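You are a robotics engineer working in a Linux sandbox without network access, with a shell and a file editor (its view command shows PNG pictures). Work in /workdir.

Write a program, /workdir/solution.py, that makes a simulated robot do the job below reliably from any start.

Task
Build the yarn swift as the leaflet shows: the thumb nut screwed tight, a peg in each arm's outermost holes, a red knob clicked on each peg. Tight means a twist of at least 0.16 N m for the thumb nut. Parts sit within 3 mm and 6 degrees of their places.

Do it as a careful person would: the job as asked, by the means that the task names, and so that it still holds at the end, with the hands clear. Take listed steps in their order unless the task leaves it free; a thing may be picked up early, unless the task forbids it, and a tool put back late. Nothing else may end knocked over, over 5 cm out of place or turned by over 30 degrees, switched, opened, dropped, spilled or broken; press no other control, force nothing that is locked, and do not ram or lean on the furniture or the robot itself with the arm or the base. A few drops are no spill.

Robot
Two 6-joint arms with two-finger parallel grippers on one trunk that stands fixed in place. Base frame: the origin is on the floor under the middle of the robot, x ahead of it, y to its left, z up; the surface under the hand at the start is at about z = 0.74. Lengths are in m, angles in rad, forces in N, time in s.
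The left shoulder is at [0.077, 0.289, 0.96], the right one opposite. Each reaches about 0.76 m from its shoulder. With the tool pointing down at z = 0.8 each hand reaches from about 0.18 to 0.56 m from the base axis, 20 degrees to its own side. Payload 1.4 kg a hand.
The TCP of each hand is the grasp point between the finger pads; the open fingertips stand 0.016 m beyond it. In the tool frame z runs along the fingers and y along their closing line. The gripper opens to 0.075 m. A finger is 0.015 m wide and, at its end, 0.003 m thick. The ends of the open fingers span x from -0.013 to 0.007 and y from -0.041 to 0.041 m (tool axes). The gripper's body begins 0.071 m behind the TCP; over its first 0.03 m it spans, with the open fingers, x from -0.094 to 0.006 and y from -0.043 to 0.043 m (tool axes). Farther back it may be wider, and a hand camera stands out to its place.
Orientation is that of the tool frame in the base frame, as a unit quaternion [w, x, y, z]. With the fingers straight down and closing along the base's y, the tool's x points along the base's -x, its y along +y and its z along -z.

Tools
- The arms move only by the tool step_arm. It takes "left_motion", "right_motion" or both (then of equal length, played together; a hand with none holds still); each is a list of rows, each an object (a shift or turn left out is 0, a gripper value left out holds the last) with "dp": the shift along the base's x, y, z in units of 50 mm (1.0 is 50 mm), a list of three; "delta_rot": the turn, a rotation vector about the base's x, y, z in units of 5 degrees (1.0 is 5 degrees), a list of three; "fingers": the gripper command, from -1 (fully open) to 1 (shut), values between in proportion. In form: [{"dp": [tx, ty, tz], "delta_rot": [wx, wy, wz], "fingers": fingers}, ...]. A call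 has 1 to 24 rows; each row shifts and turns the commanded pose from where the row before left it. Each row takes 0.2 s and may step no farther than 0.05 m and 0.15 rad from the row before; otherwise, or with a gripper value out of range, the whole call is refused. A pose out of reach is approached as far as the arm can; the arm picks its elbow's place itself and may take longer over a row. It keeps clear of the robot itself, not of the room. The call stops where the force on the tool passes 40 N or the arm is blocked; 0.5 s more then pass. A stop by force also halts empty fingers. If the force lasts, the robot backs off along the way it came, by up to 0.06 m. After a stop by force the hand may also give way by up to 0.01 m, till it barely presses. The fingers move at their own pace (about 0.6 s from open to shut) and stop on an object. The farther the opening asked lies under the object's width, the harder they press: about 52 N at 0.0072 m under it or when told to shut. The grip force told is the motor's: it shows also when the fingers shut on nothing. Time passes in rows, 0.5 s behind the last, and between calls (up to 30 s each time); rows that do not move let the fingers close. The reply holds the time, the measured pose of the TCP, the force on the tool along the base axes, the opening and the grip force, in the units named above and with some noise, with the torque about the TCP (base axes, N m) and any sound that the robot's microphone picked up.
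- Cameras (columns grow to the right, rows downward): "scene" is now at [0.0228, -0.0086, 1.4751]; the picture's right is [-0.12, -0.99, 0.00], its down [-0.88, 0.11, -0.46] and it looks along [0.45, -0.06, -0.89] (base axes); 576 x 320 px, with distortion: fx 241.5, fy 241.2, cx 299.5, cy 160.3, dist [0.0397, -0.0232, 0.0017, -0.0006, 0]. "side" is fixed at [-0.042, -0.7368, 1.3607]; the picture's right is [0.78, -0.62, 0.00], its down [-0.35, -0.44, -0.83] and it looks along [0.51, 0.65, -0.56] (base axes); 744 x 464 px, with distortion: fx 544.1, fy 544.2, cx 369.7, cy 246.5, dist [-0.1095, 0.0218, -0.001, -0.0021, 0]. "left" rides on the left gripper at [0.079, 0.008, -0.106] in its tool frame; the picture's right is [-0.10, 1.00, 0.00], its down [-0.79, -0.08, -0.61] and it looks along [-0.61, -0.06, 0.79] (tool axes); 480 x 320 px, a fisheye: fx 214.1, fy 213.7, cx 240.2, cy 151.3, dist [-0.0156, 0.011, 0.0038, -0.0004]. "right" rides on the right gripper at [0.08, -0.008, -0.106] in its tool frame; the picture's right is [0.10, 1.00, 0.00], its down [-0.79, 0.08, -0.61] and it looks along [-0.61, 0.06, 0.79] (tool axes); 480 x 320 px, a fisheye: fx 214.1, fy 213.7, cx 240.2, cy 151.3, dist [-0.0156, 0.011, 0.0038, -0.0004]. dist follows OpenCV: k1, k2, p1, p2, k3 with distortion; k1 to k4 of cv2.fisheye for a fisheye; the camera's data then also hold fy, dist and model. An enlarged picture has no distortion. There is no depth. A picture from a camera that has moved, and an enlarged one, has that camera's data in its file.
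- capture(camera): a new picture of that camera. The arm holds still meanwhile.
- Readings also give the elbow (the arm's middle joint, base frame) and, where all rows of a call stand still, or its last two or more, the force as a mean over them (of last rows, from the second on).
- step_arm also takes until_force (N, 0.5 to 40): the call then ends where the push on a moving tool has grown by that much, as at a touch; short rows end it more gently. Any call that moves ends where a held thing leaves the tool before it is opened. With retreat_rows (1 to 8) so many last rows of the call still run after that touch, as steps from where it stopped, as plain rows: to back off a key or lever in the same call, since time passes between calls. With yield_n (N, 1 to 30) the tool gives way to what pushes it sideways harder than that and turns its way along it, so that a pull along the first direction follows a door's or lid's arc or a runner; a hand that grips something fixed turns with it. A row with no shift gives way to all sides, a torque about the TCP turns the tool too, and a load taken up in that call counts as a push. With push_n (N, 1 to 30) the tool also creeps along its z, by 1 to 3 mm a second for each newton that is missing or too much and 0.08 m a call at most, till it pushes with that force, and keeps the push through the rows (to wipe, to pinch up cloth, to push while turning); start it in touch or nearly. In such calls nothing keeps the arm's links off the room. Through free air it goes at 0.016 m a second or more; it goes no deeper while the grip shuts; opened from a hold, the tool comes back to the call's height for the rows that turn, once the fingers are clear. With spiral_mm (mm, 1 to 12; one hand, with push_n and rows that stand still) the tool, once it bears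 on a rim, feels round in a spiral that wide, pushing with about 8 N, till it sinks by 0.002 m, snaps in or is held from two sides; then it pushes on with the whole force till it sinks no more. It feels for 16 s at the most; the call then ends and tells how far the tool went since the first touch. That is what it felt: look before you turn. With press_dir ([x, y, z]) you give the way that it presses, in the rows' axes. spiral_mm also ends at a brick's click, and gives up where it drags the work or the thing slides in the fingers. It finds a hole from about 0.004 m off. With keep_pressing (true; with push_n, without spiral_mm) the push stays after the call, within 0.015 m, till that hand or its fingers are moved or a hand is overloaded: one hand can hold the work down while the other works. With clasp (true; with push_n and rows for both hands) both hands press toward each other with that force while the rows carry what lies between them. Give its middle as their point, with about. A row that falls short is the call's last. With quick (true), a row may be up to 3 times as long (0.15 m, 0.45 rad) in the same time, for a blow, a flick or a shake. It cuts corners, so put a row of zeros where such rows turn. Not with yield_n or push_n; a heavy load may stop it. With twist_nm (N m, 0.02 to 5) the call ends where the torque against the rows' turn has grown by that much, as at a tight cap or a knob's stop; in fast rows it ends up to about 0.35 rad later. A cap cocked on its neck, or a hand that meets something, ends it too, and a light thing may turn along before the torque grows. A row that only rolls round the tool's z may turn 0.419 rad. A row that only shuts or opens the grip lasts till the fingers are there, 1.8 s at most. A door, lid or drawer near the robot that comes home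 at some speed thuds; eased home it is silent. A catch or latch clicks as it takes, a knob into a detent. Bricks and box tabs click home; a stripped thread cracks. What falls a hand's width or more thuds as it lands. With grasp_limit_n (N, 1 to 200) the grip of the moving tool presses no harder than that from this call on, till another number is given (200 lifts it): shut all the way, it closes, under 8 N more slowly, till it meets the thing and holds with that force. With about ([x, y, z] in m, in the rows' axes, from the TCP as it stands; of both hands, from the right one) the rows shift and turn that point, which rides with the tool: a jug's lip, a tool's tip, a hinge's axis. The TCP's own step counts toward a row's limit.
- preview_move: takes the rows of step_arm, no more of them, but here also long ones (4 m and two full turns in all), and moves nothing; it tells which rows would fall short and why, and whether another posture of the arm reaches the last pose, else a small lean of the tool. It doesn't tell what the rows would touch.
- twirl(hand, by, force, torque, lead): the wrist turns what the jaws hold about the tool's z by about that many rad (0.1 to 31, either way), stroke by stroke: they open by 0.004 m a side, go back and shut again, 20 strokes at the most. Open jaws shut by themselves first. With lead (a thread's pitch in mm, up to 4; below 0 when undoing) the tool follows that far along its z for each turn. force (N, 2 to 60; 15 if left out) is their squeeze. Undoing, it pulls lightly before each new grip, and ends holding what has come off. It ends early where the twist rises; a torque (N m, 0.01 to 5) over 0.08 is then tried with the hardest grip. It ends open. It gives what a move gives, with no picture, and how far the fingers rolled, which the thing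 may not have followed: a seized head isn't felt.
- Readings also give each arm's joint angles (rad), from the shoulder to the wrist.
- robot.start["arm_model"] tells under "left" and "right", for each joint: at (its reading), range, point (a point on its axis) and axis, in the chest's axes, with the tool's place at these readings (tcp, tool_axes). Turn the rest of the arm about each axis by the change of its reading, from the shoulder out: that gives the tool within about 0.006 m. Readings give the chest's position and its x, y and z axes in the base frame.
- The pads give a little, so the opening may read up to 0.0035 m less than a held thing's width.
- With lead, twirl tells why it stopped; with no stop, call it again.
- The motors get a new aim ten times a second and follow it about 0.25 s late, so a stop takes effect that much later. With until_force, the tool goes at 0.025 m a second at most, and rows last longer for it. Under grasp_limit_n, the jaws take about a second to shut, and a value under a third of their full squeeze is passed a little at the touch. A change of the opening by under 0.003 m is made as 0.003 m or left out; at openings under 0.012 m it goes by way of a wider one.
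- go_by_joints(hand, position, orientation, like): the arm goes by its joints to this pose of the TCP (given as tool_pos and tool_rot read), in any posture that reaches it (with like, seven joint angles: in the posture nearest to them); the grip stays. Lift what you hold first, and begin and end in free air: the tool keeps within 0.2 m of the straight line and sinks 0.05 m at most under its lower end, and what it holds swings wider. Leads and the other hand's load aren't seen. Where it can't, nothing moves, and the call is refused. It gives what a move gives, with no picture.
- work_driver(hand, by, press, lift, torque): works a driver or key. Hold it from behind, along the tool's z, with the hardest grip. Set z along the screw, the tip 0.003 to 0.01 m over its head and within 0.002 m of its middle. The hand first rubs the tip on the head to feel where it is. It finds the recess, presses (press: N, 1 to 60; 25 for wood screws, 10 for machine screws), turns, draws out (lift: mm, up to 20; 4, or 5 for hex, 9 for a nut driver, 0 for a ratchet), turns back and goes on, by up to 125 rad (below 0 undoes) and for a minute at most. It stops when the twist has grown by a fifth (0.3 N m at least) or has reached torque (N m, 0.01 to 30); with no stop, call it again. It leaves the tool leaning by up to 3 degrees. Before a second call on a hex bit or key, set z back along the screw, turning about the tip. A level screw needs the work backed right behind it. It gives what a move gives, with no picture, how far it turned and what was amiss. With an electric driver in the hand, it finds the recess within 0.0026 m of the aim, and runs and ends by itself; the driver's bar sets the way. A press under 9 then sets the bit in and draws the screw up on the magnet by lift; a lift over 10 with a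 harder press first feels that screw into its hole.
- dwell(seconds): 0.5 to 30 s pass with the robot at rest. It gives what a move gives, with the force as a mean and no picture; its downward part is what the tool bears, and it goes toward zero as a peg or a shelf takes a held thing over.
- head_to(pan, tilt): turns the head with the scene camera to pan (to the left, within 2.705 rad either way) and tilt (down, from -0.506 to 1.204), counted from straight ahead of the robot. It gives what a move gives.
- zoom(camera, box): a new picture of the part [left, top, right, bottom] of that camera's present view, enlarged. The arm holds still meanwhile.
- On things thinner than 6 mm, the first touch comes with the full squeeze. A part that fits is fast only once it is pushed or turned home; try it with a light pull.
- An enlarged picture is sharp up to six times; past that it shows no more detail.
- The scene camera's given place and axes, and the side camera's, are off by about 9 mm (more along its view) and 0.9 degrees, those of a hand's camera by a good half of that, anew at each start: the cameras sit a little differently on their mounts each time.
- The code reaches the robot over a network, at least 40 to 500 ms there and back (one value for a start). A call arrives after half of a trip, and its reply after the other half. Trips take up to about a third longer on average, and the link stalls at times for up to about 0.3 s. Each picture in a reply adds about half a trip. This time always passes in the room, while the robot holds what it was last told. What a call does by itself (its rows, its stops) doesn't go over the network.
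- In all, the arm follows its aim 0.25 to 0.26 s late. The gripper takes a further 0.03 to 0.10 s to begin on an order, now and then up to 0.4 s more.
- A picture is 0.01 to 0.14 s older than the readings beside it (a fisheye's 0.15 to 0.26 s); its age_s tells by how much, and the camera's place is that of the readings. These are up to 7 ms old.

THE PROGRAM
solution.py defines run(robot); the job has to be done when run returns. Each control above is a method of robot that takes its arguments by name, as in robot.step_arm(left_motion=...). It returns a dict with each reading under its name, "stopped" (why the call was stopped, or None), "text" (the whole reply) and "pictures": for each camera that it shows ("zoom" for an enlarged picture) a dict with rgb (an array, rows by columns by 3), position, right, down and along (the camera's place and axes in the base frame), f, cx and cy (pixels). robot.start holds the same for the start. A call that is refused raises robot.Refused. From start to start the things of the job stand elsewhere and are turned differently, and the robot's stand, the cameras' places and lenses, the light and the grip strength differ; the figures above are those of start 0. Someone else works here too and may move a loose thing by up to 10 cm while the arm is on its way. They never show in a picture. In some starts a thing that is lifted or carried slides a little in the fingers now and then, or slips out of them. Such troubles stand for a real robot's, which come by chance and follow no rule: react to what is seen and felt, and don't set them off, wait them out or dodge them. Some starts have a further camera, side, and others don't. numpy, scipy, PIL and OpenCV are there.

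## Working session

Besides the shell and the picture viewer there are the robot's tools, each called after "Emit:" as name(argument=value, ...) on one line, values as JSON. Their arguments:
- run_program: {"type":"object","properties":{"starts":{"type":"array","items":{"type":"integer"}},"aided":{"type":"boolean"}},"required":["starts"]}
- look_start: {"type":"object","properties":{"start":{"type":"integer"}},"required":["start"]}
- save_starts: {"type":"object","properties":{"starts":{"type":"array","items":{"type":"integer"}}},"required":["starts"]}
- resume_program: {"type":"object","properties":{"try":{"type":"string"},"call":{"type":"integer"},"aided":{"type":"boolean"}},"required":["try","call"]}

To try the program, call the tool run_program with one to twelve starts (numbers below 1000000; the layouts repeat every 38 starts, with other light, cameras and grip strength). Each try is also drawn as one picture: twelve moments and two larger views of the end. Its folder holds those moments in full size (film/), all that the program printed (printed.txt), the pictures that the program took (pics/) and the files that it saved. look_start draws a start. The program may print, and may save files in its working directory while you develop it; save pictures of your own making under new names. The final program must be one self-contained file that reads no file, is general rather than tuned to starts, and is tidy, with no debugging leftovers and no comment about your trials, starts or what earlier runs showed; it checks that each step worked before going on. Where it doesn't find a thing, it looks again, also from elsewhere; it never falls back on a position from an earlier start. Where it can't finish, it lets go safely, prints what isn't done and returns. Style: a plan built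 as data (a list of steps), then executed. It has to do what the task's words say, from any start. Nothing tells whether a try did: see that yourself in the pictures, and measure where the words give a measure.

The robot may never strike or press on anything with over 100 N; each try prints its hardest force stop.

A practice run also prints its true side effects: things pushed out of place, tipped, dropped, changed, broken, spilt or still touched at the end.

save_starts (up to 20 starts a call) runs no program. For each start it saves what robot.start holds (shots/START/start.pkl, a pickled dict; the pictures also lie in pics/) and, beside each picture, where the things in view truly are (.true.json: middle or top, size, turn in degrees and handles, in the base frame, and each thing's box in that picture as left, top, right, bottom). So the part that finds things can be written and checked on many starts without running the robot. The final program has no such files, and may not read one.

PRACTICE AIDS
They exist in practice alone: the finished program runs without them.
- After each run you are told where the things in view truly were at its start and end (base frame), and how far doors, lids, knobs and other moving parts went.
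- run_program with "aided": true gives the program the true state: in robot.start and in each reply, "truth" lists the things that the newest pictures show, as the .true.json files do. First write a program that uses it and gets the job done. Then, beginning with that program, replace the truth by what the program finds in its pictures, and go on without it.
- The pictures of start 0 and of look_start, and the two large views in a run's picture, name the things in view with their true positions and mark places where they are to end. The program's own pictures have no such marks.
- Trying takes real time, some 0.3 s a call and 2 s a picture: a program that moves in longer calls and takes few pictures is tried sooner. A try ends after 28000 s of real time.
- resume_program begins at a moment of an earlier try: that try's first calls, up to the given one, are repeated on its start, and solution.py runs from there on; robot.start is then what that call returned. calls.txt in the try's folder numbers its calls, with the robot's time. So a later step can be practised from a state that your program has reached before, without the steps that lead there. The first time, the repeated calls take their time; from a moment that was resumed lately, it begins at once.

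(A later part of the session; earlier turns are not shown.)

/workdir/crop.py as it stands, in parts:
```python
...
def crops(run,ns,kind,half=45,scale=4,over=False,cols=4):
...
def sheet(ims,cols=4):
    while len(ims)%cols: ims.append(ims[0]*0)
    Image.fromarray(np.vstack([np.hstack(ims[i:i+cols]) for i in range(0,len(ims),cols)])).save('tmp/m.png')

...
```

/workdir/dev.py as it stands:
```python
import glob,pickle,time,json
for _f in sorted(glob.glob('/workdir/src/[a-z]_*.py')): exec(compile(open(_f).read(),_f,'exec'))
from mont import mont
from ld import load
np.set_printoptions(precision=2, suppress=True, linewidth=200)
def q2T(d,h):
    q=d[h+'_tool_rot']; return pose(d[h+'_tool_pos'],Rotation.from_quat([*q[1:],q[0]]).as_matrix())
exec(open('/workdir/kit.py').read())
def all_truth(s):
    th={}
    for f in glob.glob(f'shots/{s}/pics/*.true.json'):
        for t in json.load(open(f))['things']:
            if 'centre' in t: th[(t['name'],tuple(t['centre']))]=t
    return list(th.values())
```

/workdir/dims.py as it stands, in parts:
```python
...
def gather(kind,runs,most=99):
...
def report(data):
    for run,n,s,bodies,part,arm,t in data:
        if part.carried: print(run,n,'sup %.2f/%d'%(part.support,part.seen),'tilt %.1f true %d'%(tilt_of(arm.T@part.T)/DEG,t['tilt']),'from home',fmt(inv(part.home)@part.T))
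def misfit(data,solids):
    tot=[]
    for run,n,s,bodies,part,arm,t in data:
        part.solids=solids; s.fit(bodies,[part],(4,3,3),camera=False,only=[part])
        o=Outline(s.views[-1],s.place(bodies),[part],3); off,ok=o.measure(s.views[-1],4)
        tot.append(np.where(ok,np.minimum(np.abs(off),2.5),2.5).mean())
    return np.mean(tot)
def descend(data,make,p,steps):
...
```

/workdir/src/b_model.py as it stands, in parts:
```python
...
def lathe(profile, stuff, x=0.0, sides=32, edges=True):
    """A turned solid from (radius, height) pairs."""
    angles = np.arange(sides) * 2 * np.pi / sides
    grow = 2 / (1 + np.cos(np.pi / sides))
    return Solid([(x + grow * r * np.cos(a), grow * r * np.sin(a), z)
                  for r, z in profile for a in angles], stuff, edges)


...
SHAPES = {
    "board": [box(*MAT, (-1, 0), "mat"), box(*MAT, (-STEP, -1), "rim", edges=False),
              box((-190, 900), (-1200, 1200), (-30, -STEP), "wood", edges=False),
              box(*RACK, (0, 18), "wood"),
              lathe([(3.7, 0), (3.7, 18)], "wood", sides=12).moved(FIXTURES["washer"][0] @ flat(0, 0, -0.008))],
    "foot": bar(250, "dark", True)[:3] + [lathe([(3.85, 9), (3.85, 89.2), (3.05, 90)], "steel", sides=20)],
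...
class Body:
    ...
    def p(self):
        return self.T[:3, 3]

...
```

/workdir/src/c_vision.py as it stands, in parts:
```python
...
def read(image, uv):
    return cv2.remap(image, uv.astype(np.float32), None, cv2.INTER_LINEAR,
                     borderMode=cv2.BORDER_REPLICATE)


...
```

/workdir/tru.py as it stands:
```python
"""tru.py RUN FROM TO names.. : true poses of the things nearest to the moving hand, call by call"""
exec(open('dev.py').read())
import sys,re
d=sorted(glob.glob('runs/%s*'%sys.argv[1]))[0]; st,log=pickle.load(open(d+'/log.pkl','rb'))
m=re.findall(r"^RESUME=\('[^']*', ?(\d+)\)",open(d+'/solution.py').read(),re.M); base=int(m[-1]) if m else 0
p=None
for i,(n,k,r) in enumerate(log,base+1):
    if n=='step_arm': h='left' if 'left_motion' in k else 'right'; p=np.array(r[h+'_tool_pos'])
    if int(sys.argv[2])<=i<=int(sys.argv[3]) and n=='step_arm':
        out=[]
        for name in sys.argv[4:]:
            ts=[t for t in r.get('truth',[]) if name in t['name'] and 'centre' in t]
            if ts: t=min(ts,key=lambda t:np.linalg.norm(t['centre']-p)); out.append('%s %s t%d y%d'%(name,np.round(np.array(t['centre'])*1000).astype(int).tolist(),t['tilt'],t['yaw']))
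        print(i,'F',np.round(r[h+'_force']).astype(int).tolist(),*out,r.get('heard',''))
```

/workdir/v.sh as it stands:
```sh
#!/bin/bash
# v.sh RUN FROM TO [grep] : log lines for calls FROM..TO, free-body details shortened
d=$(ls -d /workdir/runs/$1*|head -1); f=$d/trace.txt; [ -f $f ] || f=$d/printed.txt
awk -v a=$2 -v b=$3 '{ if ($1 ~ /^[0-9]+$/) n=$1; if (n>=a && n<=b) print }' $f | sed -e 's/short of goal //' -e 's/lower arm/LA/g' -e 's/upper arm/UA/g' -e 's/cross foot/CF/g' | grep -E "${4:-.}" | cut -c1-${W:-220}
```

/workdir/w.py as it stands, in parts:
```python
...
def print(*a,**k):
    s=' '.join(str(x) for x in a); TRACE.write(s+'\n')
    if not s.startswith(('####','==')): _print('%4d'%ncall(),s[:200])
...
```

```bash
cd /workdir && for s in 0 7 15; do echo "== $s"; W=170 ./v.sh 032_start$s 400 1000 'press_knob|push [0-9]|!!|soft.*open 0.02' ; done 2>&1 | head -150
```

```text
== 0
 400   push 9 [1.8 1.0 4.5 0.3 -0.7 0] F [-7.6 -0.8 7.8] tz 0.04 open 0.0126
 432   push 9 [2.3 -0.9 2.0 0.7 0 -0.3] F [-2 -1 14] tz 0.05 open 0.0126
 470   push 4 [-1.1 1.1 -0.8 -0.3 0.2 0.2] F [-5.0 -2.4 1.8] tz 0.02 open 0.0126
 471   push 9 [-1.4 1.2 2.1 0.2 -0.1 0.2] F [-3.6 -1.1 5.5] tz -0.05 open 0.0126
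 501  soft  [0.3 -0.2 0.9 -0.1 0 -0.2] F [-2.2 -1.0 0.3] tz 0.02 open 0.0228
 501  press_knob right  
 502   soft  [-0.2 -0.4 -5.5 0 0.5 0] F [2.0 1.9 4.2] tz -0.08 open 0.0228
 503   push 12 [1.5 0.4 0.2 0.4 -0.2 -0.3] F [-2 0 15] tz -0.04 open 0.0228
 504   push 18 [0.1 0.5 0.4 0.4 -0.3 -0.1] F [-5 -1 13] tz 0.03 open 0.0228
 505   !! right {'heard': 'snap'}
 505   push 23 [2.4 1.5 3.4 0.2 0.1 -0.1] F [1 1 20] tz 0.01 open 0.0228
 506   soft  [0.2 0.1 -3.6 -0.1 0.1 -0.2] F [-4.6 -1.3 1.7] tz 0.00 open 0.0228
 507   soft  [-1.8 2.0 -0.4 0.1 0.3 0.2] F [-4.4 -2.8 -1.0] tz 0.03 open 0.0228
 507   -> press_knob True
 533  soft  [0.4 -0.2 -2.1 -0.3 0.1 0] F [-1.7 -2.0 1.2] tz 0.03 open 0.0228
 533  press_knob right  
 534   soft  [-2.0 0.4 -3.3 -0.7 -0.3 0.5] F [0 -1.0 2.8] tz 0.06 open 0.0228
 535   push 12 [1.3 -1.1 4.5 -0.2 -0.8 0] F [-1 -0 13] tz -0.02 open 0.0228
 536   push 18 [2.2 0.5 4.4 0.1 -1.0 0] F [-1 0 10] tz -0.01 open 0.0228
 537   push 23 [4.0 1.1 5.8 0.2 -1.5 -0.1] F [-2 -1 12] tz -0.03 open 0.0228
 538   !! right {'heard': 'snap'}
 538   push 28 [5.0 1.0 8.9 0.5 -2.0 -0.2] F [-3 1 17] tz -0.05 open 0.0228
 539   soft  [-0.6 0.2 -2.8 -0.3 0.1 0.2] F [-0.9 -0.3 -1.0] tz -0.02 open 0.0228
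 540   soft  [0.3 0.6 0.6 -0.1 0.2 0.3] F [3.8 5.6 1.2] tz -0.08 open 0.0228
 540   -> press_knob True
 562   !! right {'stopped': 'stopped in row 5 (right hand): the force on the tool passed its limit at 40 N (the readings are from after the stop); the commanded pose is n
 562   soft  [9.9 -4.2 -0.4 -1.2 -3.0 0.2] F [-0.3 -0.1 4.3] tz -0.06 open 0.0224
 594  soft  [1.1 0.2 1.0 0 -0.1 0] F [-3.3 -0.6 1.0] tz -0.02 open 0.0228
 594  press_knob right  
 595   soft  [-1.2 0.8 -3.6 0.2 0.7 -0.1] F [-9.7 -0.8 0.3] tz -0.07 open 0.0228
 596   push 12 [-1.7 -0.1 4.2 0.2 -0.3 -0.1] F [-6 -1 10] tz 0.04 open 0.0228
 597   !! right {'heard': 'snap'}
 597   push 18 [-0.8 0.6 6.9 0.3 0.1 0.1] F [4 -0 16] tz 0.02 open 0.0228
 598   soft  [-0.2 -1.3 -4.7 -0.4 0.2 -0.2] F [-2.5 -0.3 -2.7] tz 0.03 open 0.0228
 599   soft  [2.0 0.5 7.1 0 -0.9 0.4] F [8.7 0.6 1.3] tz 0.08 open 0.0228
 599   -> press_knob True
 620    soft  [3.2 4.8 -1.9 0.4 -0.3 0.5] F [-0.2 -1.2 6.6] tz 0.01 open 0.0224
 650  soft  [-0.4 -0.5 -8.2 -0.5 0.7 -0.1] F [-3.4 -2.1 0.8] tz -0.06 open 0.0228
 651  push 4 [3.8 2.0 9.2 0.8 -1.3 -0.1] F [-6.2 -5.3 -0.4] tz 0.02 open 0.0228
 651  press_knob right  
 652  soft  [-4.0 -2.3 -0.8 -0.5 1.0 0] F [9.9 6.0 3.3] tz 0.00 open 0.0228
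 673 !! left {'left hand out of reach, approached as far as the arm can': 'row 17 (row 17: joint 4 at its end (1 is at the shoulder); short by 0.011 m and 0.035 rad)'}
 680   soft  [4.5 3.7 -2.1 1.7 -1.8 0] F [-2 1 12] tz 0.06 open 0.0228
 705  soft  [0 -0.3 -0.2 0 0.1 -0.1] F [-5.7 -4.8 -2.4] tz -0.02 open 0.0224
 705  press_knob right  
 706   soft  [-5.8 1.5 -7.0 -0.5 0.9 0.6] F [-1.3 -2.8 1.8] tz 0.06 open 0.0224
 707   push 12 [0.9 -2.1 1.8 -0.5 -0.7 0.1] F [-0 1 12] tz -0.02 open 0.0224
 708   push 18 [0.8 -0.8 2.4 -0.3 -0.7 0] F [0 3 14] tz 0.04 open 0.0224
 709   push 23 [1.3 -1.1 3.6 -0.1 -0.7 0] F [0 0 15] tz 0.01 open 0.0224
 710   !! right {'heard': 'snap'}
 710   push 28 [1.8 -1.1 7.6 0.2 -1.1 -0.1] F [-3 -3 18] tz 0.00 open 0.0228
 711   soft  [-1.9 0.1 -4.0 -0.2 0.4 0.3] F [-0.7 0.7 0.2] tz 0.05 open 0.0228
 712   soft  [-1.4 -1.3 0.5 -0.1 0.4 -0.1] F [4.5 6.8 1.0] tz -0.06 open 0.0228
 712   -> press_knob True
== 7
 407   push 4 [-0.4 -0.8 -1.7 -0.1 -0.4 0.2] F [-0.3 -0.5 5.8] tz -0.02 open 0.0127
 408   push 9 [0 -0.9 -0.3 -0.2 -0.2 0.1] F [2.4 2.7 7.2] tz 0.01 open 0.0127
 431   push 4 [-3.2 0.1 -1.6 -0.4 0.2 0.4] F [-3.4 -6.1 3.3] tz 0.07 open 0.0127
 432   push 9 [-2.1 0.5 -0.1 -0.1 0.1 0] F [0.1 0.3 7.8] tz -0.04 open 0.0127
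 459   push 9 [1.4 -2.1 2.7 0 0 -0.2] F [-2.9 0 9.7] tz 0.03 open 0.0127
 482  soft  [0.6 0.7 -1.8 -0.1 0.1 -0.1] F [-2.5 -1.8 1.0] tz -0.03 open 0.0229
 482  press_knob right  
 483   soft  [-1.3 3.8 -5.6 0 -0.4 0.5] F [2.8 4.8 3.5] tz 0.08 open 0.0229
 484   push 12 [0.3 4.9 1.6 0.4 -0.8 0.9] F [-2 -0 13] tz 0.10 open 0.0229
 485   !! right {'heard': 'snap'}
 485   push 18 [0.5 3.5 4.5 0.6 -0.9 0.8] F [-4 -4 14] tz -0.01 open 0.0229
 486   soft  [-0.6 4.1 -4.6 0.1 -0.4 0.7] F [-0.5 0 0] tz 0.02 open 0.0229
 487   soft  [-0.2 2.0 -0.1 0 0.1 0.3] F [-3.6 -5.1 -1.3] tz -0.04 open 0.0229
 487   -> press_knob True
 515  soft  [-0.5 -0.2 -3.0 -0.2 0.5 -0.1] F [-2.1 -0.5 0.4] tz 0.06 open 0.0226
 515  press_knob right  
 516   soft  [-1.8 0.1 -2.4 0 0.5 -0.1] F [4.6 1.8 1.2] tz -0.05 open 0.0226
 517   push 12 [1.2 0.6 3.9 0.3 0 0.1] F [-0 0 11] tz 0.08 open 0.0226
 518   push 18 [0.5 1.5 4.2 0.3 0 -0.4] F [-2 0 10] tz -0.08 open 0.0226
 519   push 23 [0.6 1.4 4.4 0.4 -0.1 -0.2] F [0 -1 11] tz 0.05 open 0.0226
 520   push 28 [0.7 2.8 6.5 0.9 -0.1 -0.2] F [-0 0 14] tz 0.05 open 0.0226
 520   -> press_knob False
 521  soft  [-1.9 2.8 -2.1 0 0.6 0.4] F [0.5 -1.0 -3.4] tz 0.07 open 0.0226
 530  soft  [-1.0 0.2 -4.2 -0.3 0.8 0.2] F [-1.1 0 0.7] tz -0.01 open 0.0226
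 531  push 4 [0.2 -0.2 2.2 0.1 -0.3 -0.4] F [0 -1.0 2.4] tz -0.08 open 0.0226
 531  press_knob right  
 532   soft  [-1.5 0 -3.4 0.4 0.6 -0.2] F [5.1 2.9 1.9] tz -0.08 open 0.0226
 533   push 12 [-0.9 1.1 2.9 0.5 0.2 -0.1] F [-1 1 12] tz -0.02 open 0.0226
 534   push 18 [-0.8 0.6 2.5 0.5 0.2 -0.1] F [0.3 -0.2 9.7] tz 0.07 open 0.0226
 535   push 23 [-1.0 1.7 3.1 0.6 0.2 0] F [-1 2 11] tz -0.02 open 0.0226
 536   push 28 [-0.7 3.8 5.3 1.4 0.1 0.1] F [0 -0 15] tz -0.08 open 0.0226
 536   -> press_knob False
 537  soft  [-0.2 0.7 -1.0 0.1 0.5 -0.1] F [-0.8 -0.8 -2.7] tz 0.09 open 0.0226
 545  soft  [0.3 -0.4 0.6 0.2 0 -0.1] F [-1.6 -0.7 1.2] tz -0.02 open 0.0226
 545  press_knob right  
 546   soft  [1.0 -0.3 -3.2 0.2 0.3 -0.3] F [5.3 1.9 1.3] tz -0.06 open 0.0226
 547   push 12 [0.5 0.6 3.0 0.4 -0.2 0.1] F [-1 -1 12] tz 0.04 open 0.0226
 548   push 18 [0.1 1.1 2.6 0.5 0 -0.2] F [0.6 0.7 9.9] tz -0.03 open 0.0226
 549   push 23 [0.2 1.1 3.2 0.6 -0.1 -0.1] F [1 -0 13] tz 0.08 open 0.0226
 550   !! right {'heard': 'snap'}
 550   push 28 [0.3 2.5 5.9 1.0 -0.4 -0.1] F [-1 2 16] tz 0.00 open 0.0226
 551   soft  [0.6 -0.3 -2.8 -0.3 0 0.5] F [1.1 0.6 -1.3] tz 0.03 open 0.0226
 552   soft  [1.0 -0.4 1.9 -0.3 -0.3 0.2] F [-5.5 -2.9 -2.4] tz 0.07 open 0.0226
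 552   -> press_knob True
 564  soft  [0.1 -0.1 0.1 0 0 0] F [-0.2 1.9 -0.7] tz -0.03 open 0.0226
 590  soft  [-0.1 -0.9 -4.7 -0.5 0.4 -0.1] F [-3.5 -4.1 -0.3] tz 0.00 open 0.0226
 591  push 4 [1.6 2.2 7.1 1.0 -0.6 0] F [-2.3 -0.8 1.3] tz 0.02 open 0.0226
 591  press_knob right  
 592   soft  [-4.6 -0.8 -8.3 -1.2 0.7 0.6] F [-6.7 -9.6 -2.0] tz -0.02 open 0.0226
 593   push 12 [-1.6 0.9 1.4 0 -0.1 0.2] F [0 0 12] tz -0.07 open 0.0226
 594   !! right {'heard': 'snap'}
 594   push 18 [-1.5 1.3 3.8 0.1 -0.2 0.3] F [2 2 14] tz -0.01 open 0.0226
 595   soft  [-4.0 1.3 -5.4 -0.6 0.6 0.3] F [-0.9 -1.4 -0.9] tz -0.02 open 0.0226
 596   soft  [0.4 -0.1 2.2 0.5 0 0.1] F [5.7 7.9 2.0] tz 0.00 open 0.0226
 596   -> press_knob True
 629  soft  [1.7 0.7 2.9 0.2 -0.4 0] F [-7.4 -2.2 -0.9] tz 0.00 open 0.0229
 629  press_knob right  
 630   soft  [-2.5 -2.8 -6.7 -0.6 1.6 -0.1] F [-9.0 -3.3 -0.9] tz -0.11 open 0.0229
 631   push 12 [-4.8 -0.4 1.6 -0.2 1.1 0.3] F [-7.0 -3.4 9.7] tz -0.05 open 0.0229
 632   push 18 [-7.6 -2.6 7.6 -0.4 1.6 0] F [2 0 16] tz -0.05 open 0.0226
 633   push 23 [-5 -1 14 0 1 0] F [-1 -1 16] tz 0.03 open 0.0226
 634   push 28 [-2 2 16 1 -0 0] F [-3 -2 18] tz -0.01 open 0.0226
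 634   -> press_knob False
 635  soft  [1 4 18 1 -2 1] F [-5.2 -4.7 -2.7] tz 0.04 open 0.0226
 647  soft  [0.5 -0.7 -3.0 -0.2 0.3 -0.1] F [-3.8 -2.3 1.0] tz 0.02 open 0.0226
 647  press_knob right  
 648   soft  [0.7 -3.1 -2.7 -0.4 0.6 -0.4] F [-11 -4 -2] tz -0.01 open 0.0226
 649   push 12 [1.6 0.3 7.7 0.8 -0.4 0] F [-7.1 -2.7 9.2] tz 0.05 open 0.0226
 650   push 18 [2.0 1.0 8.1 0.9 -0.6 0] F [5 2 13] tz 0.00 open 0.0226
 651   push 23 [4 3 11 1 -1 0] F [4 2 17] tz 0.05 open 0.0226
 652   push 28 [6 4 15 2 -2 -0] F [2 0 19] tz 0.06 open 0.0226
 652   -> press_knob False
 653  soft  [-0.3 0.6 4.7 0.4 -0.3 0] F [-6.9 -5.2 -2.2] tz 0.10 open 0.0226
 677  soft  [-0.2 -0.2 -3.3 -0.1 0.3 -0.1] F [-2.3 -1.3 1.0] tz 0.01 open 0.0226
 677  press_knob right  
 678   soft  [-7 -7 -14 -1 3 -0] F [-3.6 -1.4 3.3] tz -0.10 open 0.0226
 679   push 12 [-9.8 -3.0 -3.9 -0.8 2.2 0.2] F [-2 -1 12] tz 0.01 open 0.0226
 680   push 18 [-8.2 -5.1 -3.3 -0.7 2.1 -0.2] F [2 1 14] tz -0.03 open 0.0226
 681   push 23 [-6.6 0.1 0.4 -0.3 1.3 0.3] F [2 2 18] tz 0.03 open 0.0226
 682   !! right {'stopped': 'stopped in row 3 (right hand): the arm was blocked; the commanded pose is now the measured one'}
 682   push 28 [-19 -5 -5 -1 4 1] F [0.4 0.8 1.7] tz -0.04 open 0.0226
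 682   -> press_knob False
 683  soft  [4 2 19 1 -2 0] F [-5.8 -2.5 -1.8] tz 0.04 open 0.0226
 704  soft  [-0.7 -0.2 -2.8 -0.3 0.4 -0.1] F [-4.7 -1.8 1.2] tz 0.04 open 0.0226
 704  press_knob right  
 705   soft  [-6 -2 -11 -1 2 0] F [-9.7 -3.5 0.9] tz 0.05 open 0.0226
 706   push 12 [23 15 60 6 -7 0] F [1.8 -0.2 5.6] tz -0.04 open 0.0226
 707   push 18 [22 15 58 6 -7 0] F [4.2 0.7 2.5] tz 0.05 open 0.0226
 708   push 23 [25 17 59 7 -7 0] F [-0.6 -1.7 3.5] tz 0.04 open 0.0226
 709   push 28 [28 20 61 8 -8 1] F [1.3 -0.4 7.4] tz 0.07 open 0.0226
 709   -> press_knob False
 710  soft  [0.8 5.7 4.9 0.2 -0.7 0.7] F [0.9 -0.8 -3.6] tz 0.06 open 0.0226
 711  soft  [-0.4 2.1 1.0 0 -0.2 0.1] F [3.1 2.1 0.7] tz 0.00 open 0.0226
 735  soft  [1.1 -0.5 3.0 0.2 -0.2 -0.1] F [-6.6 -4.6 -1.5] tz 0.05 open 0.0226
```

```bash
cd /workdir && cat > t23.py <<'E'
exec(open('rp.py').read())
import re
for run in ('032_start0','032_start7','032_start15'):
    d='runs/'+run; L=open(d+'/printed.txt').read().split('\n')
    last=None; first=None
    for l in L:
        if re.match(r'\s*\d+\s+line_up',l): first=None
        if re.match(r'\s*\d+\s+look',l):
            last=l
            if first is None: first=l
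        if re.match(r'\s*\d+\s+press_knob',l):
            for x in (first,last):
                parts=x.split('|'); print(run[4:],parts[0].split()[0],*[p for p in parts[1:] if p.strip().startswith(('knob','peg'))],sep='|')
        if '-> press_knob' in l: print('    ',l.split()[-1])
E
python3 t23.py
```

```text
start0|486| knob [-0.3 0.3 0.1 0.1 0.4 0] 0.73/79 E[2,-1,-1]t1/0 | peg [-0.5 -1.4 -1.0 0.4 0.1 0.2] 0.96/81 E[3,-2,-1]t0/0
start0|500| knob [0 0 0 0 0.2 0] 0.56/52 E[4,-2,0]t1/2 | peg [0.2 0 -0.2 0.1 -0.2 0] 0.89/53 E[3,-2,-1]t0/0
     True
start0|525| knob [-0.3 0.2 -0.4 0.1 1.3 0] 0.85/75 E[3,0,0]t1/1 | peg [0.3 -0.4 -0.2 0 0.5 -0.1] 0.96/125 E[2,-2,0]t0/0
start0|532| knob [-0.1 0 0.1 0 0 0] 0.89/53 E[3,-2,1]t2/1 | peg [-0.1 -0.2 -0.1 0 0.4 0] 0.97/73 E[2,-3,1]t0/0
     True
start0|576| knob [1.0 0.2 1.7 0 0.2 0] 0.66/77 E[4,-1,1]t0/1 | peg [-0.3 1.2 0.4 0 0.3 0.2] 1.00/115 E[3,-1,1]t0/0
start0|590| knob [0 0 -0.1 0 0.1 0] 0.57/53 E[3,-2,2]t1/1 | peg [0.1 -0.9 -0.1 -0.1 0.1 -0.1] 1.00/72 E[3,-2,1]t0/0
     True
start0|640| knob [1.8 0 0.6 0 0.1 0] 0.72/78 E[1,-1,2]t2/3 | peg [-1.3 0.3 -0.1 -0.3 0.2 0] 0.96/148 E[1,0,1]t1/0
start0|649| knob [-0.3 0 0.9 -0.1 -2.7 0] 0.38/50 E[0,-2,3]t2/1 | peg [-0.4 0.1 0.5 0 -0.1 0.1] 0.98/103 E[2,0,1]t1/0
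start0|695| knob [1.2 0 1.5 0 -0.5 0] 0.94/85 E[3,-2,1]t1/1 | peg [-0.4 -0.7 -0.1 0 0 0] 1.00/110 E[3,-2,0]t0/0
start0|702| knob [0 0 0.1 0 -0.8 0] 0.87/53 E[2,-2,2]t1/0 | peg [0 -1.3 0.8 -0.3 -0.2 -0.4] 0.98/60 E[3,-2,1]t1/0
     True
start7|475| knob [0.1 0.1 0.6 0 -0.4 0] 0.89/87 E[-3,-1,0]t1/1 | peg [1.1 0.4 -2.6 -1.2 0 -0.7] 1.00/67 E[-3,-2,0]t0/0
start7|479| knob [-0.1 0.1 0.2 0 -0.1 0] 0.89/53 E[-3,-2,0]t1/1 | peg [-0.7 -0.6 -1.0 0 -0.1 -0.1] 1.00/39 E[-3,-3,-1]t0/0
     True
start7|502| knob [-1.3 0.2 -2.0 0.1 0.5 0] 0.78/72 E[-5,-5,-1]t0/0 | peg [0.4 0.6 -1.4 0.6 -0.1 0.1] 0.94/70 E[-7,-6,0]t1/0
start7|514| knob [0 0 0 0 0.2 0] 0.60/45 E[-5,-5,-4]t2/1 | peg [-0.1 0 0.4 -0.1 -0.1 -0.1] 1.00/46 E[-7,-6,0]t0/0
     False
start7|523| knob [-0.8 -0.1 1.8 -0.1 -0.1 0] 0.82/74 E[-5,-5,-1]t1/2 | peg [3.4 0.1 0.8 0.2 0 1.2] 1.00/79 E[-7,-5,1]t0/0
start7|528| knob [0 0 0.2 0 -0.4 0] 0.67/46 E[-6,-5,-1]t1/2 | peg [-0.4 -0.7 0.2 -0.2 0 -0.1] 1.00/50 E[-7,-6,1]t0/0
     False
start7|539| knob [0.2 -0.1 -0.6 0 0.2 0] 0.79/72 E[-5,-4,-1]t1/2 | peg [2.4 -0.5 -0.3 0.2 0.1 1.0] 0.99/74 E[-7,-5,1]t0/0
start7|542| knob [-0.2 0.1 0.5 0 -0.1 0] 0.67/45 E[-5,-5,-1]t1/2 | peg [-0.4 -0.7 0.2 -0.1 -0.1 -0.1] 1.00/51 E[-7,-6,1]t0/0
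     True
start7|571| knob [1.2 0 -0.6 0 1.1 0] 0.82/72 E[0,-6,1]t2/0 | peg [-0.1 0.1 0.4 0.5 0.6 0] 0.99/136 E[0,-5,1]t0/0
start7|589| knob [-0.2 -0.1 0.3 0 -0.2 0] 0.68/47 E[0,-6,1]t1/1 | peg [-0.1 0 0.1 0 0.2 0] 1.00/90 E[0,-5,0]t0/0
     True
start7|613| knob [0.3 0.2 -2.9 0.2 1.2 0] 0.81/77 E[-1,-7,0]t1/2 | peg [0.9 1.0 0.6 0.2 -0.3 0.5] 0.93/137 E[-4,-10,2]t0/0
start7|627| knob [0.2 -0.1 -0.3 0 0.4 0] 0.64/50 E[-1,-7,0]t1/1 | peg [-0.6 0 -0.6 0 0.1 0] 1.00/83 E[-4,-10,2]t1/0
     False
start7|637| knob [0.3 -0.1 2.9 -0.1 -0.6 0] 0.49/71 E[1,-5,0]t0/48 | peg [-1.5 0.4 0.3 0 0.4 -0.5] 0.98/129 E[-5,-8,3]t1/0
start7|644| knob [-0.7 0.2 0.3 0.1 0.3 0.1] 0.42/45 E[0,-5,1]t1/49 | peg [1.4 -0.3 0.7 0 -0.8 -0.3] 1.00/85 E[-4,-8,4]t1/0
     False
start7|655| knob [1.4 -0.1 0.1 0 -0.6 0.1] 0.44/68 E[1,-4,0]t1/53 | peg [-0.8 1.7 -1.8 -0.1 0.7 0.6] 0.95/151 E[-4,-7,2]t1/0
start7|676| knob [-0.6 -0.2 -0.2 -0.1 0 0] 0.38/48 E[0,-5,0]t1/54 | peg [0.1 -0.2 -0.3 0.1 -0.5 0] 1.00/93 E[-3,-7,1]t0/0
     False
start7|685| knob [1.4 -0.1 -0.1 0 0 0] 0.42/67 E[1,-5,0]t2/51 | peg [-14 -13 11 -0 -4 -6] 0.77/176 E[-2,-6,1]t4/8
start7|700| knob [-1.3 -0.3 0.7 -0.1 0.7 0] 0.19/52 E[-1,16,12]t5/52 | peg [-1.1 0.4 -1.5 1.6 0.6 0] 0.86/91 E[2,19,10]t5/5
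     False
start7|725| knob [0.8 0.5 -0.6 0.2 -0.4 0.2] 0.56/66 E[1,-9,-1]t3/46 | peg [0.4 -0.2 -1.2 0.5 -0.1 0] 0.87/130 E[-3,-11,0]t1/0
start7|732| knob [-1.1 -0.4 1.6 -0.2 -0.3 0] 0.15/53 E[1,-9,2]t2/47 | peg [-0.2 -0.5 0.5 -0.4 0.6 -0.6] 0.96/82 E[-2,-11,0]t0/1
     False
start7|743| knob [0.5 0.4 -0.7 0.1 1.0 0.2] 0.45/66 E[1,-7,0]t1/52 | peg [8 17 -1 1 -0 7] 0.96/132 E[-3,-11,1]t1/0
start7|754| knob [0 0.1 0 0 0 0.1] 0.42/45 E[1,-8,0]t1/54 | peg [0.2 0.2 0.2 0 0 0] 0.91/91 E[-4,-11,2]t1/0
     False
start7|763| knob [0.7 0.1 0 0 -0.3 0.1] 0.54/65 E[1,-7,0]t1/54 | peg [1.5 2.6 -0.3 0 0 1.2] 0.99/144 E[-3,-11,2]t1/0
start7|769| knob [-1.0 -0.1 0.3 0 0.2 0.1] 0.38/45 E[1,-7,0]t2/54 | peg [-0.2 0 0.1 -0.1 0.1 -0.2] 1.00/92 E[-4,-11,2]t1/0
     False
start7|782| knob [0.8 -0.1 -0.1 0 -0.8 0.1] 0.44/68 E[1,-6,0]t2/54 | peg [3.8 6.6 -0.7 -0.2 0.5 2.6] 0.84/135 E[-3,-10,1]t0/0
start7|786| knob [-0.8 0.1 0 0 1.1 0.1] 0.35/46 E[1,-7,1]t2/55 | peg [-0.3 0.3 1.0 0.1 -0.8 -0.1] 0.97/95 E[-4,-11,3]t1/0
     False
start7|828| knob [0.8 0.1 -1.7 0 1.5 0] 0.80/75 E[-2,-10,-1]t0/1 | peg [0 0.4 1.3 0.8 -1.0 0.1] 0.92/136 E[-4,-13,2]t1/0
start7|839| knob [-0.7 -0.1 0.7 -0.1 0 0] 0.63/51 E[-3,-12,1]t3/3 | peg [0.4 0.2 -0.1 0.3 -0.8 0.2] 0.93/94 E[-5,-14,2]t2/0
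     False
start7|850| knob [0.2 -0.1 -0.4 0 1.3 0] 0.78/80 E[-3,-10,0]t0/1 | peg [-0.8 -0.9 -1.7 -0.1 0.6 -0.3] 0.86/149 E[-5,-11,2]t1/0
start7|867| knob [0 0 0 0 0.5 0] 0.65/51 E[-3,-12,1]t1/2 | peg [0.2 0 0.3 -0.1 0 0] 0.93/92 E[-4,-12,1]t1/0
     True
start15|472| knob [-0.4 0.2 1.4 0.1 0.4 0] 0.84/80 E[5,0,-1]t1/1 | peg [-1.6 1.5 -0.7 -0.2 -0.1 0.3] 0.94/107 E[6,0,-1]t0/0
start15|478| knob [-0.2 -0.1 0.4 0 -0.3 0] 0.84/49 E[4,0,0]t2/1 | peg [0.3 0.2 -0.4 -0.2 0.3 0.2] 0.98/60 E[5,0,-1]t1/0
     True
start15|502| knob [-0.2 0.1 -0.8 0.1 0.4 0] 0.82/80 E[5,-2,-1]t1/1 | peg [0.3 -0.1 0.2 0 0 0.1] 0.98/102 E[4,-3,0]t1/0
start15|511| knob [-0.1 0 0.2 0 -0.3 0] 0.75/51 E[4,-2,-1]t1/1 | peg [-0.2 0.1 -0.2 0.2 0 0] 1.00/60 E[3,-2,1]t1/0
     True
start15|531| knob [-0.7 0.3 1.0 0.2 0.6 0] 0.76/84 E[6,0,0]t1/2 | peg [0.9 -0.5 -0.4 -0.1 -0.2 -0.2] 0.95/151 E[7,-1,1]t1/0
start15|538| knob [-0.1 0 0 0 0.4 0] 0.65/54 E[7,0,0]t2/1 | peg [1.3 0.5 -1.5 0 -0.2 -0.4] 0.93/107 E[7,1,-2]t1/0
     True
```

```bash
cd /workdir && W=200 ./v.sh 032_start7 598 628; cat crop.py | head -50; python3 tru.py 032_start7 603 612 knob
```

```text
 600  look [-0.5 0.7 0.9 0 0 -0.1] board 0.92 | foot [-1.0 0 0 0 0 0] 0.00/0 E[-4,-6,0]y-2t0/0 | LA [1.1 -0.1 0 0.1 0.2 0] 0.98/122 E[-4,-6,0]y88t0/0 | UA [-0.1 -1.1 0 0.2 -0.1 0] 0.00/0 E[-4,-6,0]y-2
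#### done: click knob 3 onto a peg 32 calls
== checkpoint real 1789s call 600
 600 turn_arms -0.055 0.140
 600 relocate knob@[508, -310, 745]
 600  take <c6.9 right knob@[508, -310, 745] pitch 36 along 0 roll -9 tilt 23>
 601   travel right [508, -337, 809] off [3.4 3.9 7.7 0.2 -0.9 0.6]
 601   inspect right knob@[508, -310, 745]
 603    look [3.8 -2.3 6.7 -0.1 -0.2 0] board 0.98 | knob [-2.5 -3.9 0.9 0 0 0] 0.72/82 E[-11,-12,4]t23/0
 603   -> take False
 603 turn_arms -0.055 0.140
 603 take <c3.5 right knob@[516, -310, 740] pitch 28 along 0 roll 0 tilt 0>
 604  travel right [488, -310, 804] off [-2.9 2.6 -1.0 -0.1 -0.1 -0.2]
 604  inspect right knob@[516, -310, 740]
 606   look [-1.7 0.8 -2.3 0.2 0.5 -0.6] board 1.00 | knob [-0.3 -2.1 0 0 0 0] 1.00/65 E[-9,-9,0]t0/0
 608  trim 1 x [-5.1 0.7 -6.6 0.1 0.5 0.1] -> [0.3 -0.9 0.4 -0.5 -0.8 0] left 0.5
 609  grip 0.000 ->0.0229
 609  forget knob@[516, -312, 740]
 610  -> take True
 610 insert right peg@[538, -35, 810] 
 611  travel right [533, -37, 939] off [4.1 -2.9 -3.4 0.1 -0.3 -0.3]
 611  line_up right peg@[538, -35, 810]  0.007
 613   look [-2.1 2.2 0.6 0.3 -0.2 1.0] board 1.00 | knob [0.3 0.2 -2.9 0.2 1.2 0] 0.81/77 E[-1,-7,0]t1/2 | foot [-0.1 -0.3 0 0 0 0] 1.00/8 E[-4,-6,0]y-1t0/0 | LA [0.1 0.3 0 -0.1 0.1 0.5] 0.40/35 E[-4
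 619   trim 6 x [7 -4 -15 1 -2 -1] -> [-0.1 -0.6 1.0 1.6 -2.1 1.1] left 1.2
 620   look [-0.1 0 0.1 0 0 0] board 0.00 | knob [0.1 0 0 0 -0.8 0.1] 0.66/50 E[-1,-8,1]t1/1 | foot [0.4 -0.4 0 0 0 0] 0.00/0 E[-3,-6,0]y-1t0/0 | LA [-0.3 0.4 0 0.4 0.2 0.1] 0.00/0 E[-3,-6,0]y-1t1/0 |
 626   trim 6 x [-0.4 -0.6 1.6 1.5 -2.0 1.1] -> [1.8 0.8 0.8 1.3 -1.8 1.1] left 2.9
 627   look [0 0 0.3 0 0 0] board 0.00 | knob [0.2 -0.1 -0.3 0 0.4 0] 0.64/50 E[-1,-7,0]t1/1 | foot [-0.3 0.5 0 0 0 0] 0.00/0 E[-4,-6,0]y-1t0/0 | LA [0.3 -0.5 0 -0.2 0 0] 0.00/0 E[-4,-6,0]y-1t1/0 | UA
 628   trim 1 x [1.2 0.5 0.1 1.5 -2.0 1.1] -> [0 0.2 -0.4 1.5 -1.8 0.6] left 0.7
"""crop(run, call, point) -> enlarged crop of the picture of that call around a body of a kind, using look state"""
exec(open('rp.py').read())
def crops(run,ns,kind,half=45,scale=4,over=False,cols=4):
    out=[]
    for n in ns:
        b,(arm,close,free,wide)=state(run,n); renew(b); s=b.look(arm,close,free,wide); bodies=b.around(arm)
        part=min([x for x in bodies if x.kind==kind],key=lambda x:0 if x.carried else np.linalg.norm(x.p-arm.T[:3,3]))
        v=s.views[-1]; uv=v.project(apply(s.frame(part),part.middle)).round().astype(int)
        im=overlay(s,bodies,len(s.views)-1,scale) if over else cv2.resize(v.rgb.astype(np.uint8),None,fx=scale,fy=scale,interpolation=cv2.INTER_CUBIC)
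        im=np.pad(im,((half*scale,)*2,(half*scale,)*2,(0,0)))[uv[1]*scale:(uv[1]+2*half)*scale,uv[0]*scale:(uv[0]+2*half)*scale]
        out.append(cv2.putText(im.copy(),'%s %d'%(run[-7:],n),(3,14),0,.5,(255,255,255)))
    return out
def sheet(ims,cols=4):
    while len(ims)%cols: ims.append(ims[0]*0)
    Image.fromarray(np.vstack([np.hstack(ims[i:i+cols]) for i in range(0,len(ims),cols)])).save('tmp/m.png')

def renew(b):
    for x in b.bodies+[a.load for a in b.arms if a.load]: x.solids=list(SHAPES[x.kind])+(SHADED.get(x.kind,[]) if x.carried else [])
604 F [7, -2, -2] knob [525, -303, 750] t0 y87 
607 F [-6, 0, 1] knob [525, -303, 750] t0 y87 
608 F [-4, -1, 1] knob [525, -303, 750] t0 y87 
609 F [-4, -1, 2] knob [525, -303, 751] t2 y86 
610 F [5, 0, -3] knob [507, -303, 780] t2 y86 
611 F [-10, -6, -4] knob [533, -22, 931] t2 y115 
```

```bash
cd /workdir && cat > t24.py <<'E'
exec(open('crop.py').read())
ims=[]
for over in (False,True):
  ims+=crops('032_start7',[613,502,475],'knob',40,4,over)+crops('032_start0',[576],'knob',40,4,over)
sheet(ims,4)
E
python3 t24.py; cat dims.py | head -70
```

```text
exec(open('crop.py').read())
import re,os
NAME={'nut':'thumb nut','knob':'peg knob','peg':'swift peg','spacer':'swift spacer','washer':'thrust washer'}
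def trace(run):
    d=glob.glob('runs/%s*'%run)[0]; return open(d+('/trace.txt' if os.path.exists(d+'/trace.txt') else '/printed.txt')).read()
def gather(kind,runs,most=99):
    out=[]
    for run in runs:
        for n in re.findall(r'^ *(\d+) +look \[[^|]*\| %s '%kind,trace(run),re.M)[:most]:
            b,(arm,close,free,wide)=state(run,int(n)); renew(b); part=free[0]
            tr=b.robot.truth; s=b.look(arm,close,free,wide); T=arm.T@part.T if part.carried else part.T
            t=min([t for t in tr if t['name']==NAME[kind] and 'centre' in t],key=lambda t:np.linalg.norm(t['centre']-T[:3,3]))
            out.append((run,int(n),s,b.around(arm),part,arm,t))
    return out
def report(data):
    for run,n,s,bodies,part,arm,t in data:
        if part.carried: print(run,n,'sup %.2f/%d'%(part.support,part.seen),'tilt %.1f true %d'%(tilt_of(arm.T@part.T)/DEG,t['tilt']),'from home',fmt(inv(part.home)@part.T))
def misfit(data,solids):
    tot=[]
    for run,n,s,bodies,part,arm,t in data:
        part.solids=solids; s.fit(bodies,[part],(4,3,3),camera=False,only=[part])
        o=Outline(s.views[-1],s.place(bodies),[part],3); off,ok=o.measure(s.views[-1],4)
        tot.append(np.where(ok,np.minimum(np.abs(off),2.5),2.5).mean())
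    return np.mean(tot)
def descend(data,make,p,steps):
    best=misfit(data,make(**p)); print(best,p)
    for scale in (1,1,.5):
        for k,st in steps.items():
            for sgn in (1,-1):
                moved=False
                while True:
                    q=dict(p); q[k]=round(q[k]+sgn*st*scale,2); m=misfit(data,make(**q))
                    if m<best-.002: best,p,moved=m,q,True
                    else: break
                if moved: break
        print('%.3f'%best,p,flush=True)
    misfit(data,make(**p)); return p
```

View /workdir/tmp/m.png

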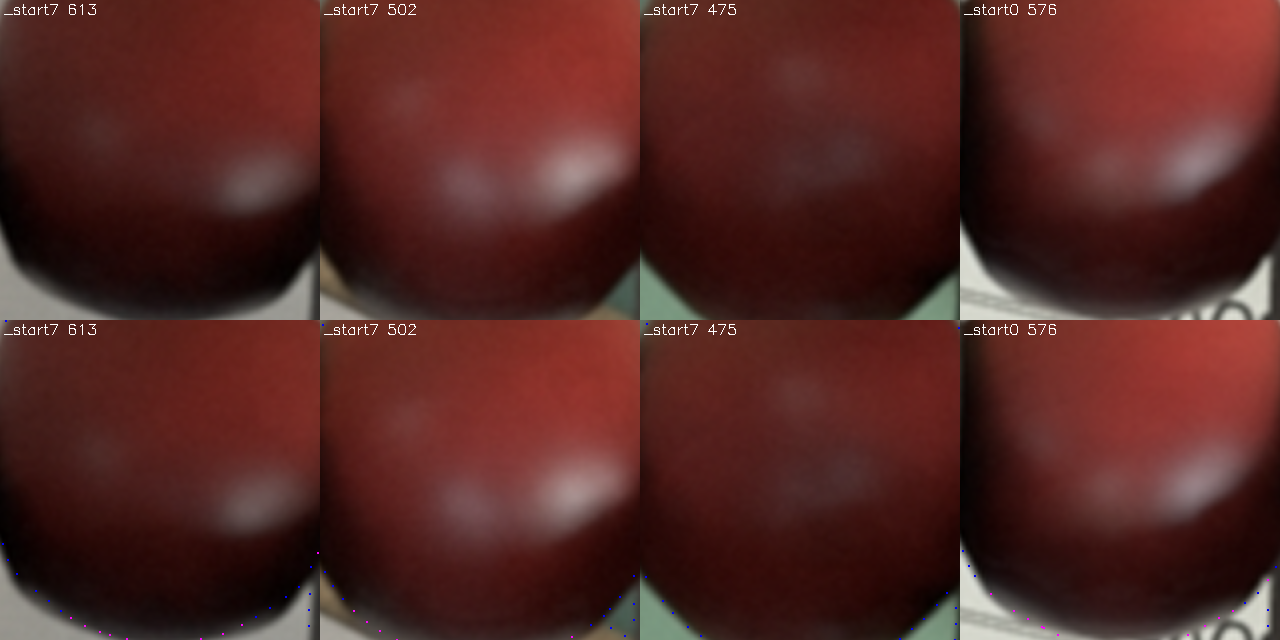

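```bash
cd /workdir && sed -i 's/,40,4,over/,80,2,over/g' t24.py && python3 t24.py
```

```text
(no output)
```

View /workdir/tmp/m.png

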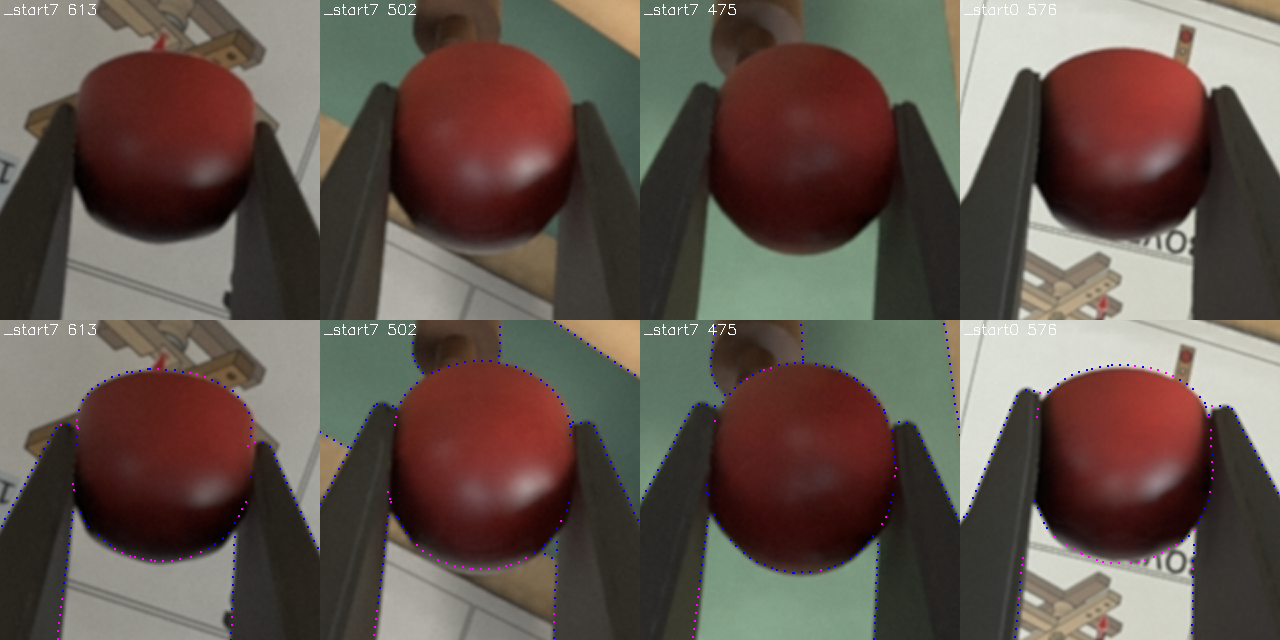

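```bash
cd /workdir && cat > t25.py <<'E'
exec(open('dims.py').read())
data=[]
for run in ('032_start0','032_start7','032_start15'):
    D=gather('knob',[run]); prev=None
    for d in D:
        if run=='032_start7' and 630<d[1]<800: continue
        key=(d[4].carried,np.round(d[4].home[:3,3],5).tobytes() if d[4].carried else d[1])
        if key!=prev and d[4].seen>30: data.append(d)
        prev=key
print(len(data),sum(d[4].carried for d in data))
report(data)
def make(r0,h0,h1,r2,h2,r3,h3,r4): return [lathe([(r0,0),(12,h0),(12,h1),(r2,h2),(r3,h3),(r4,20)],'red',sides=24)]
p=descend(data,make,dict(r0=11.4,h0=1,h1=10,r2=10.5,h2=15,r3=7,h3=18.5,r4=2),dict(r0=.5,h1=1,r2=.4,r3=.6,r4=1,h2=.7,h3=.4,h0=.5))
report(data)
print('old',misfit(data,SHAPES['knob']))
E
time python3 t25.py
```

```text
bash:  6280 Killed                     python3 t25.py

real	3m47.321s
user	0m18.677s
sys	1m20.567s
```

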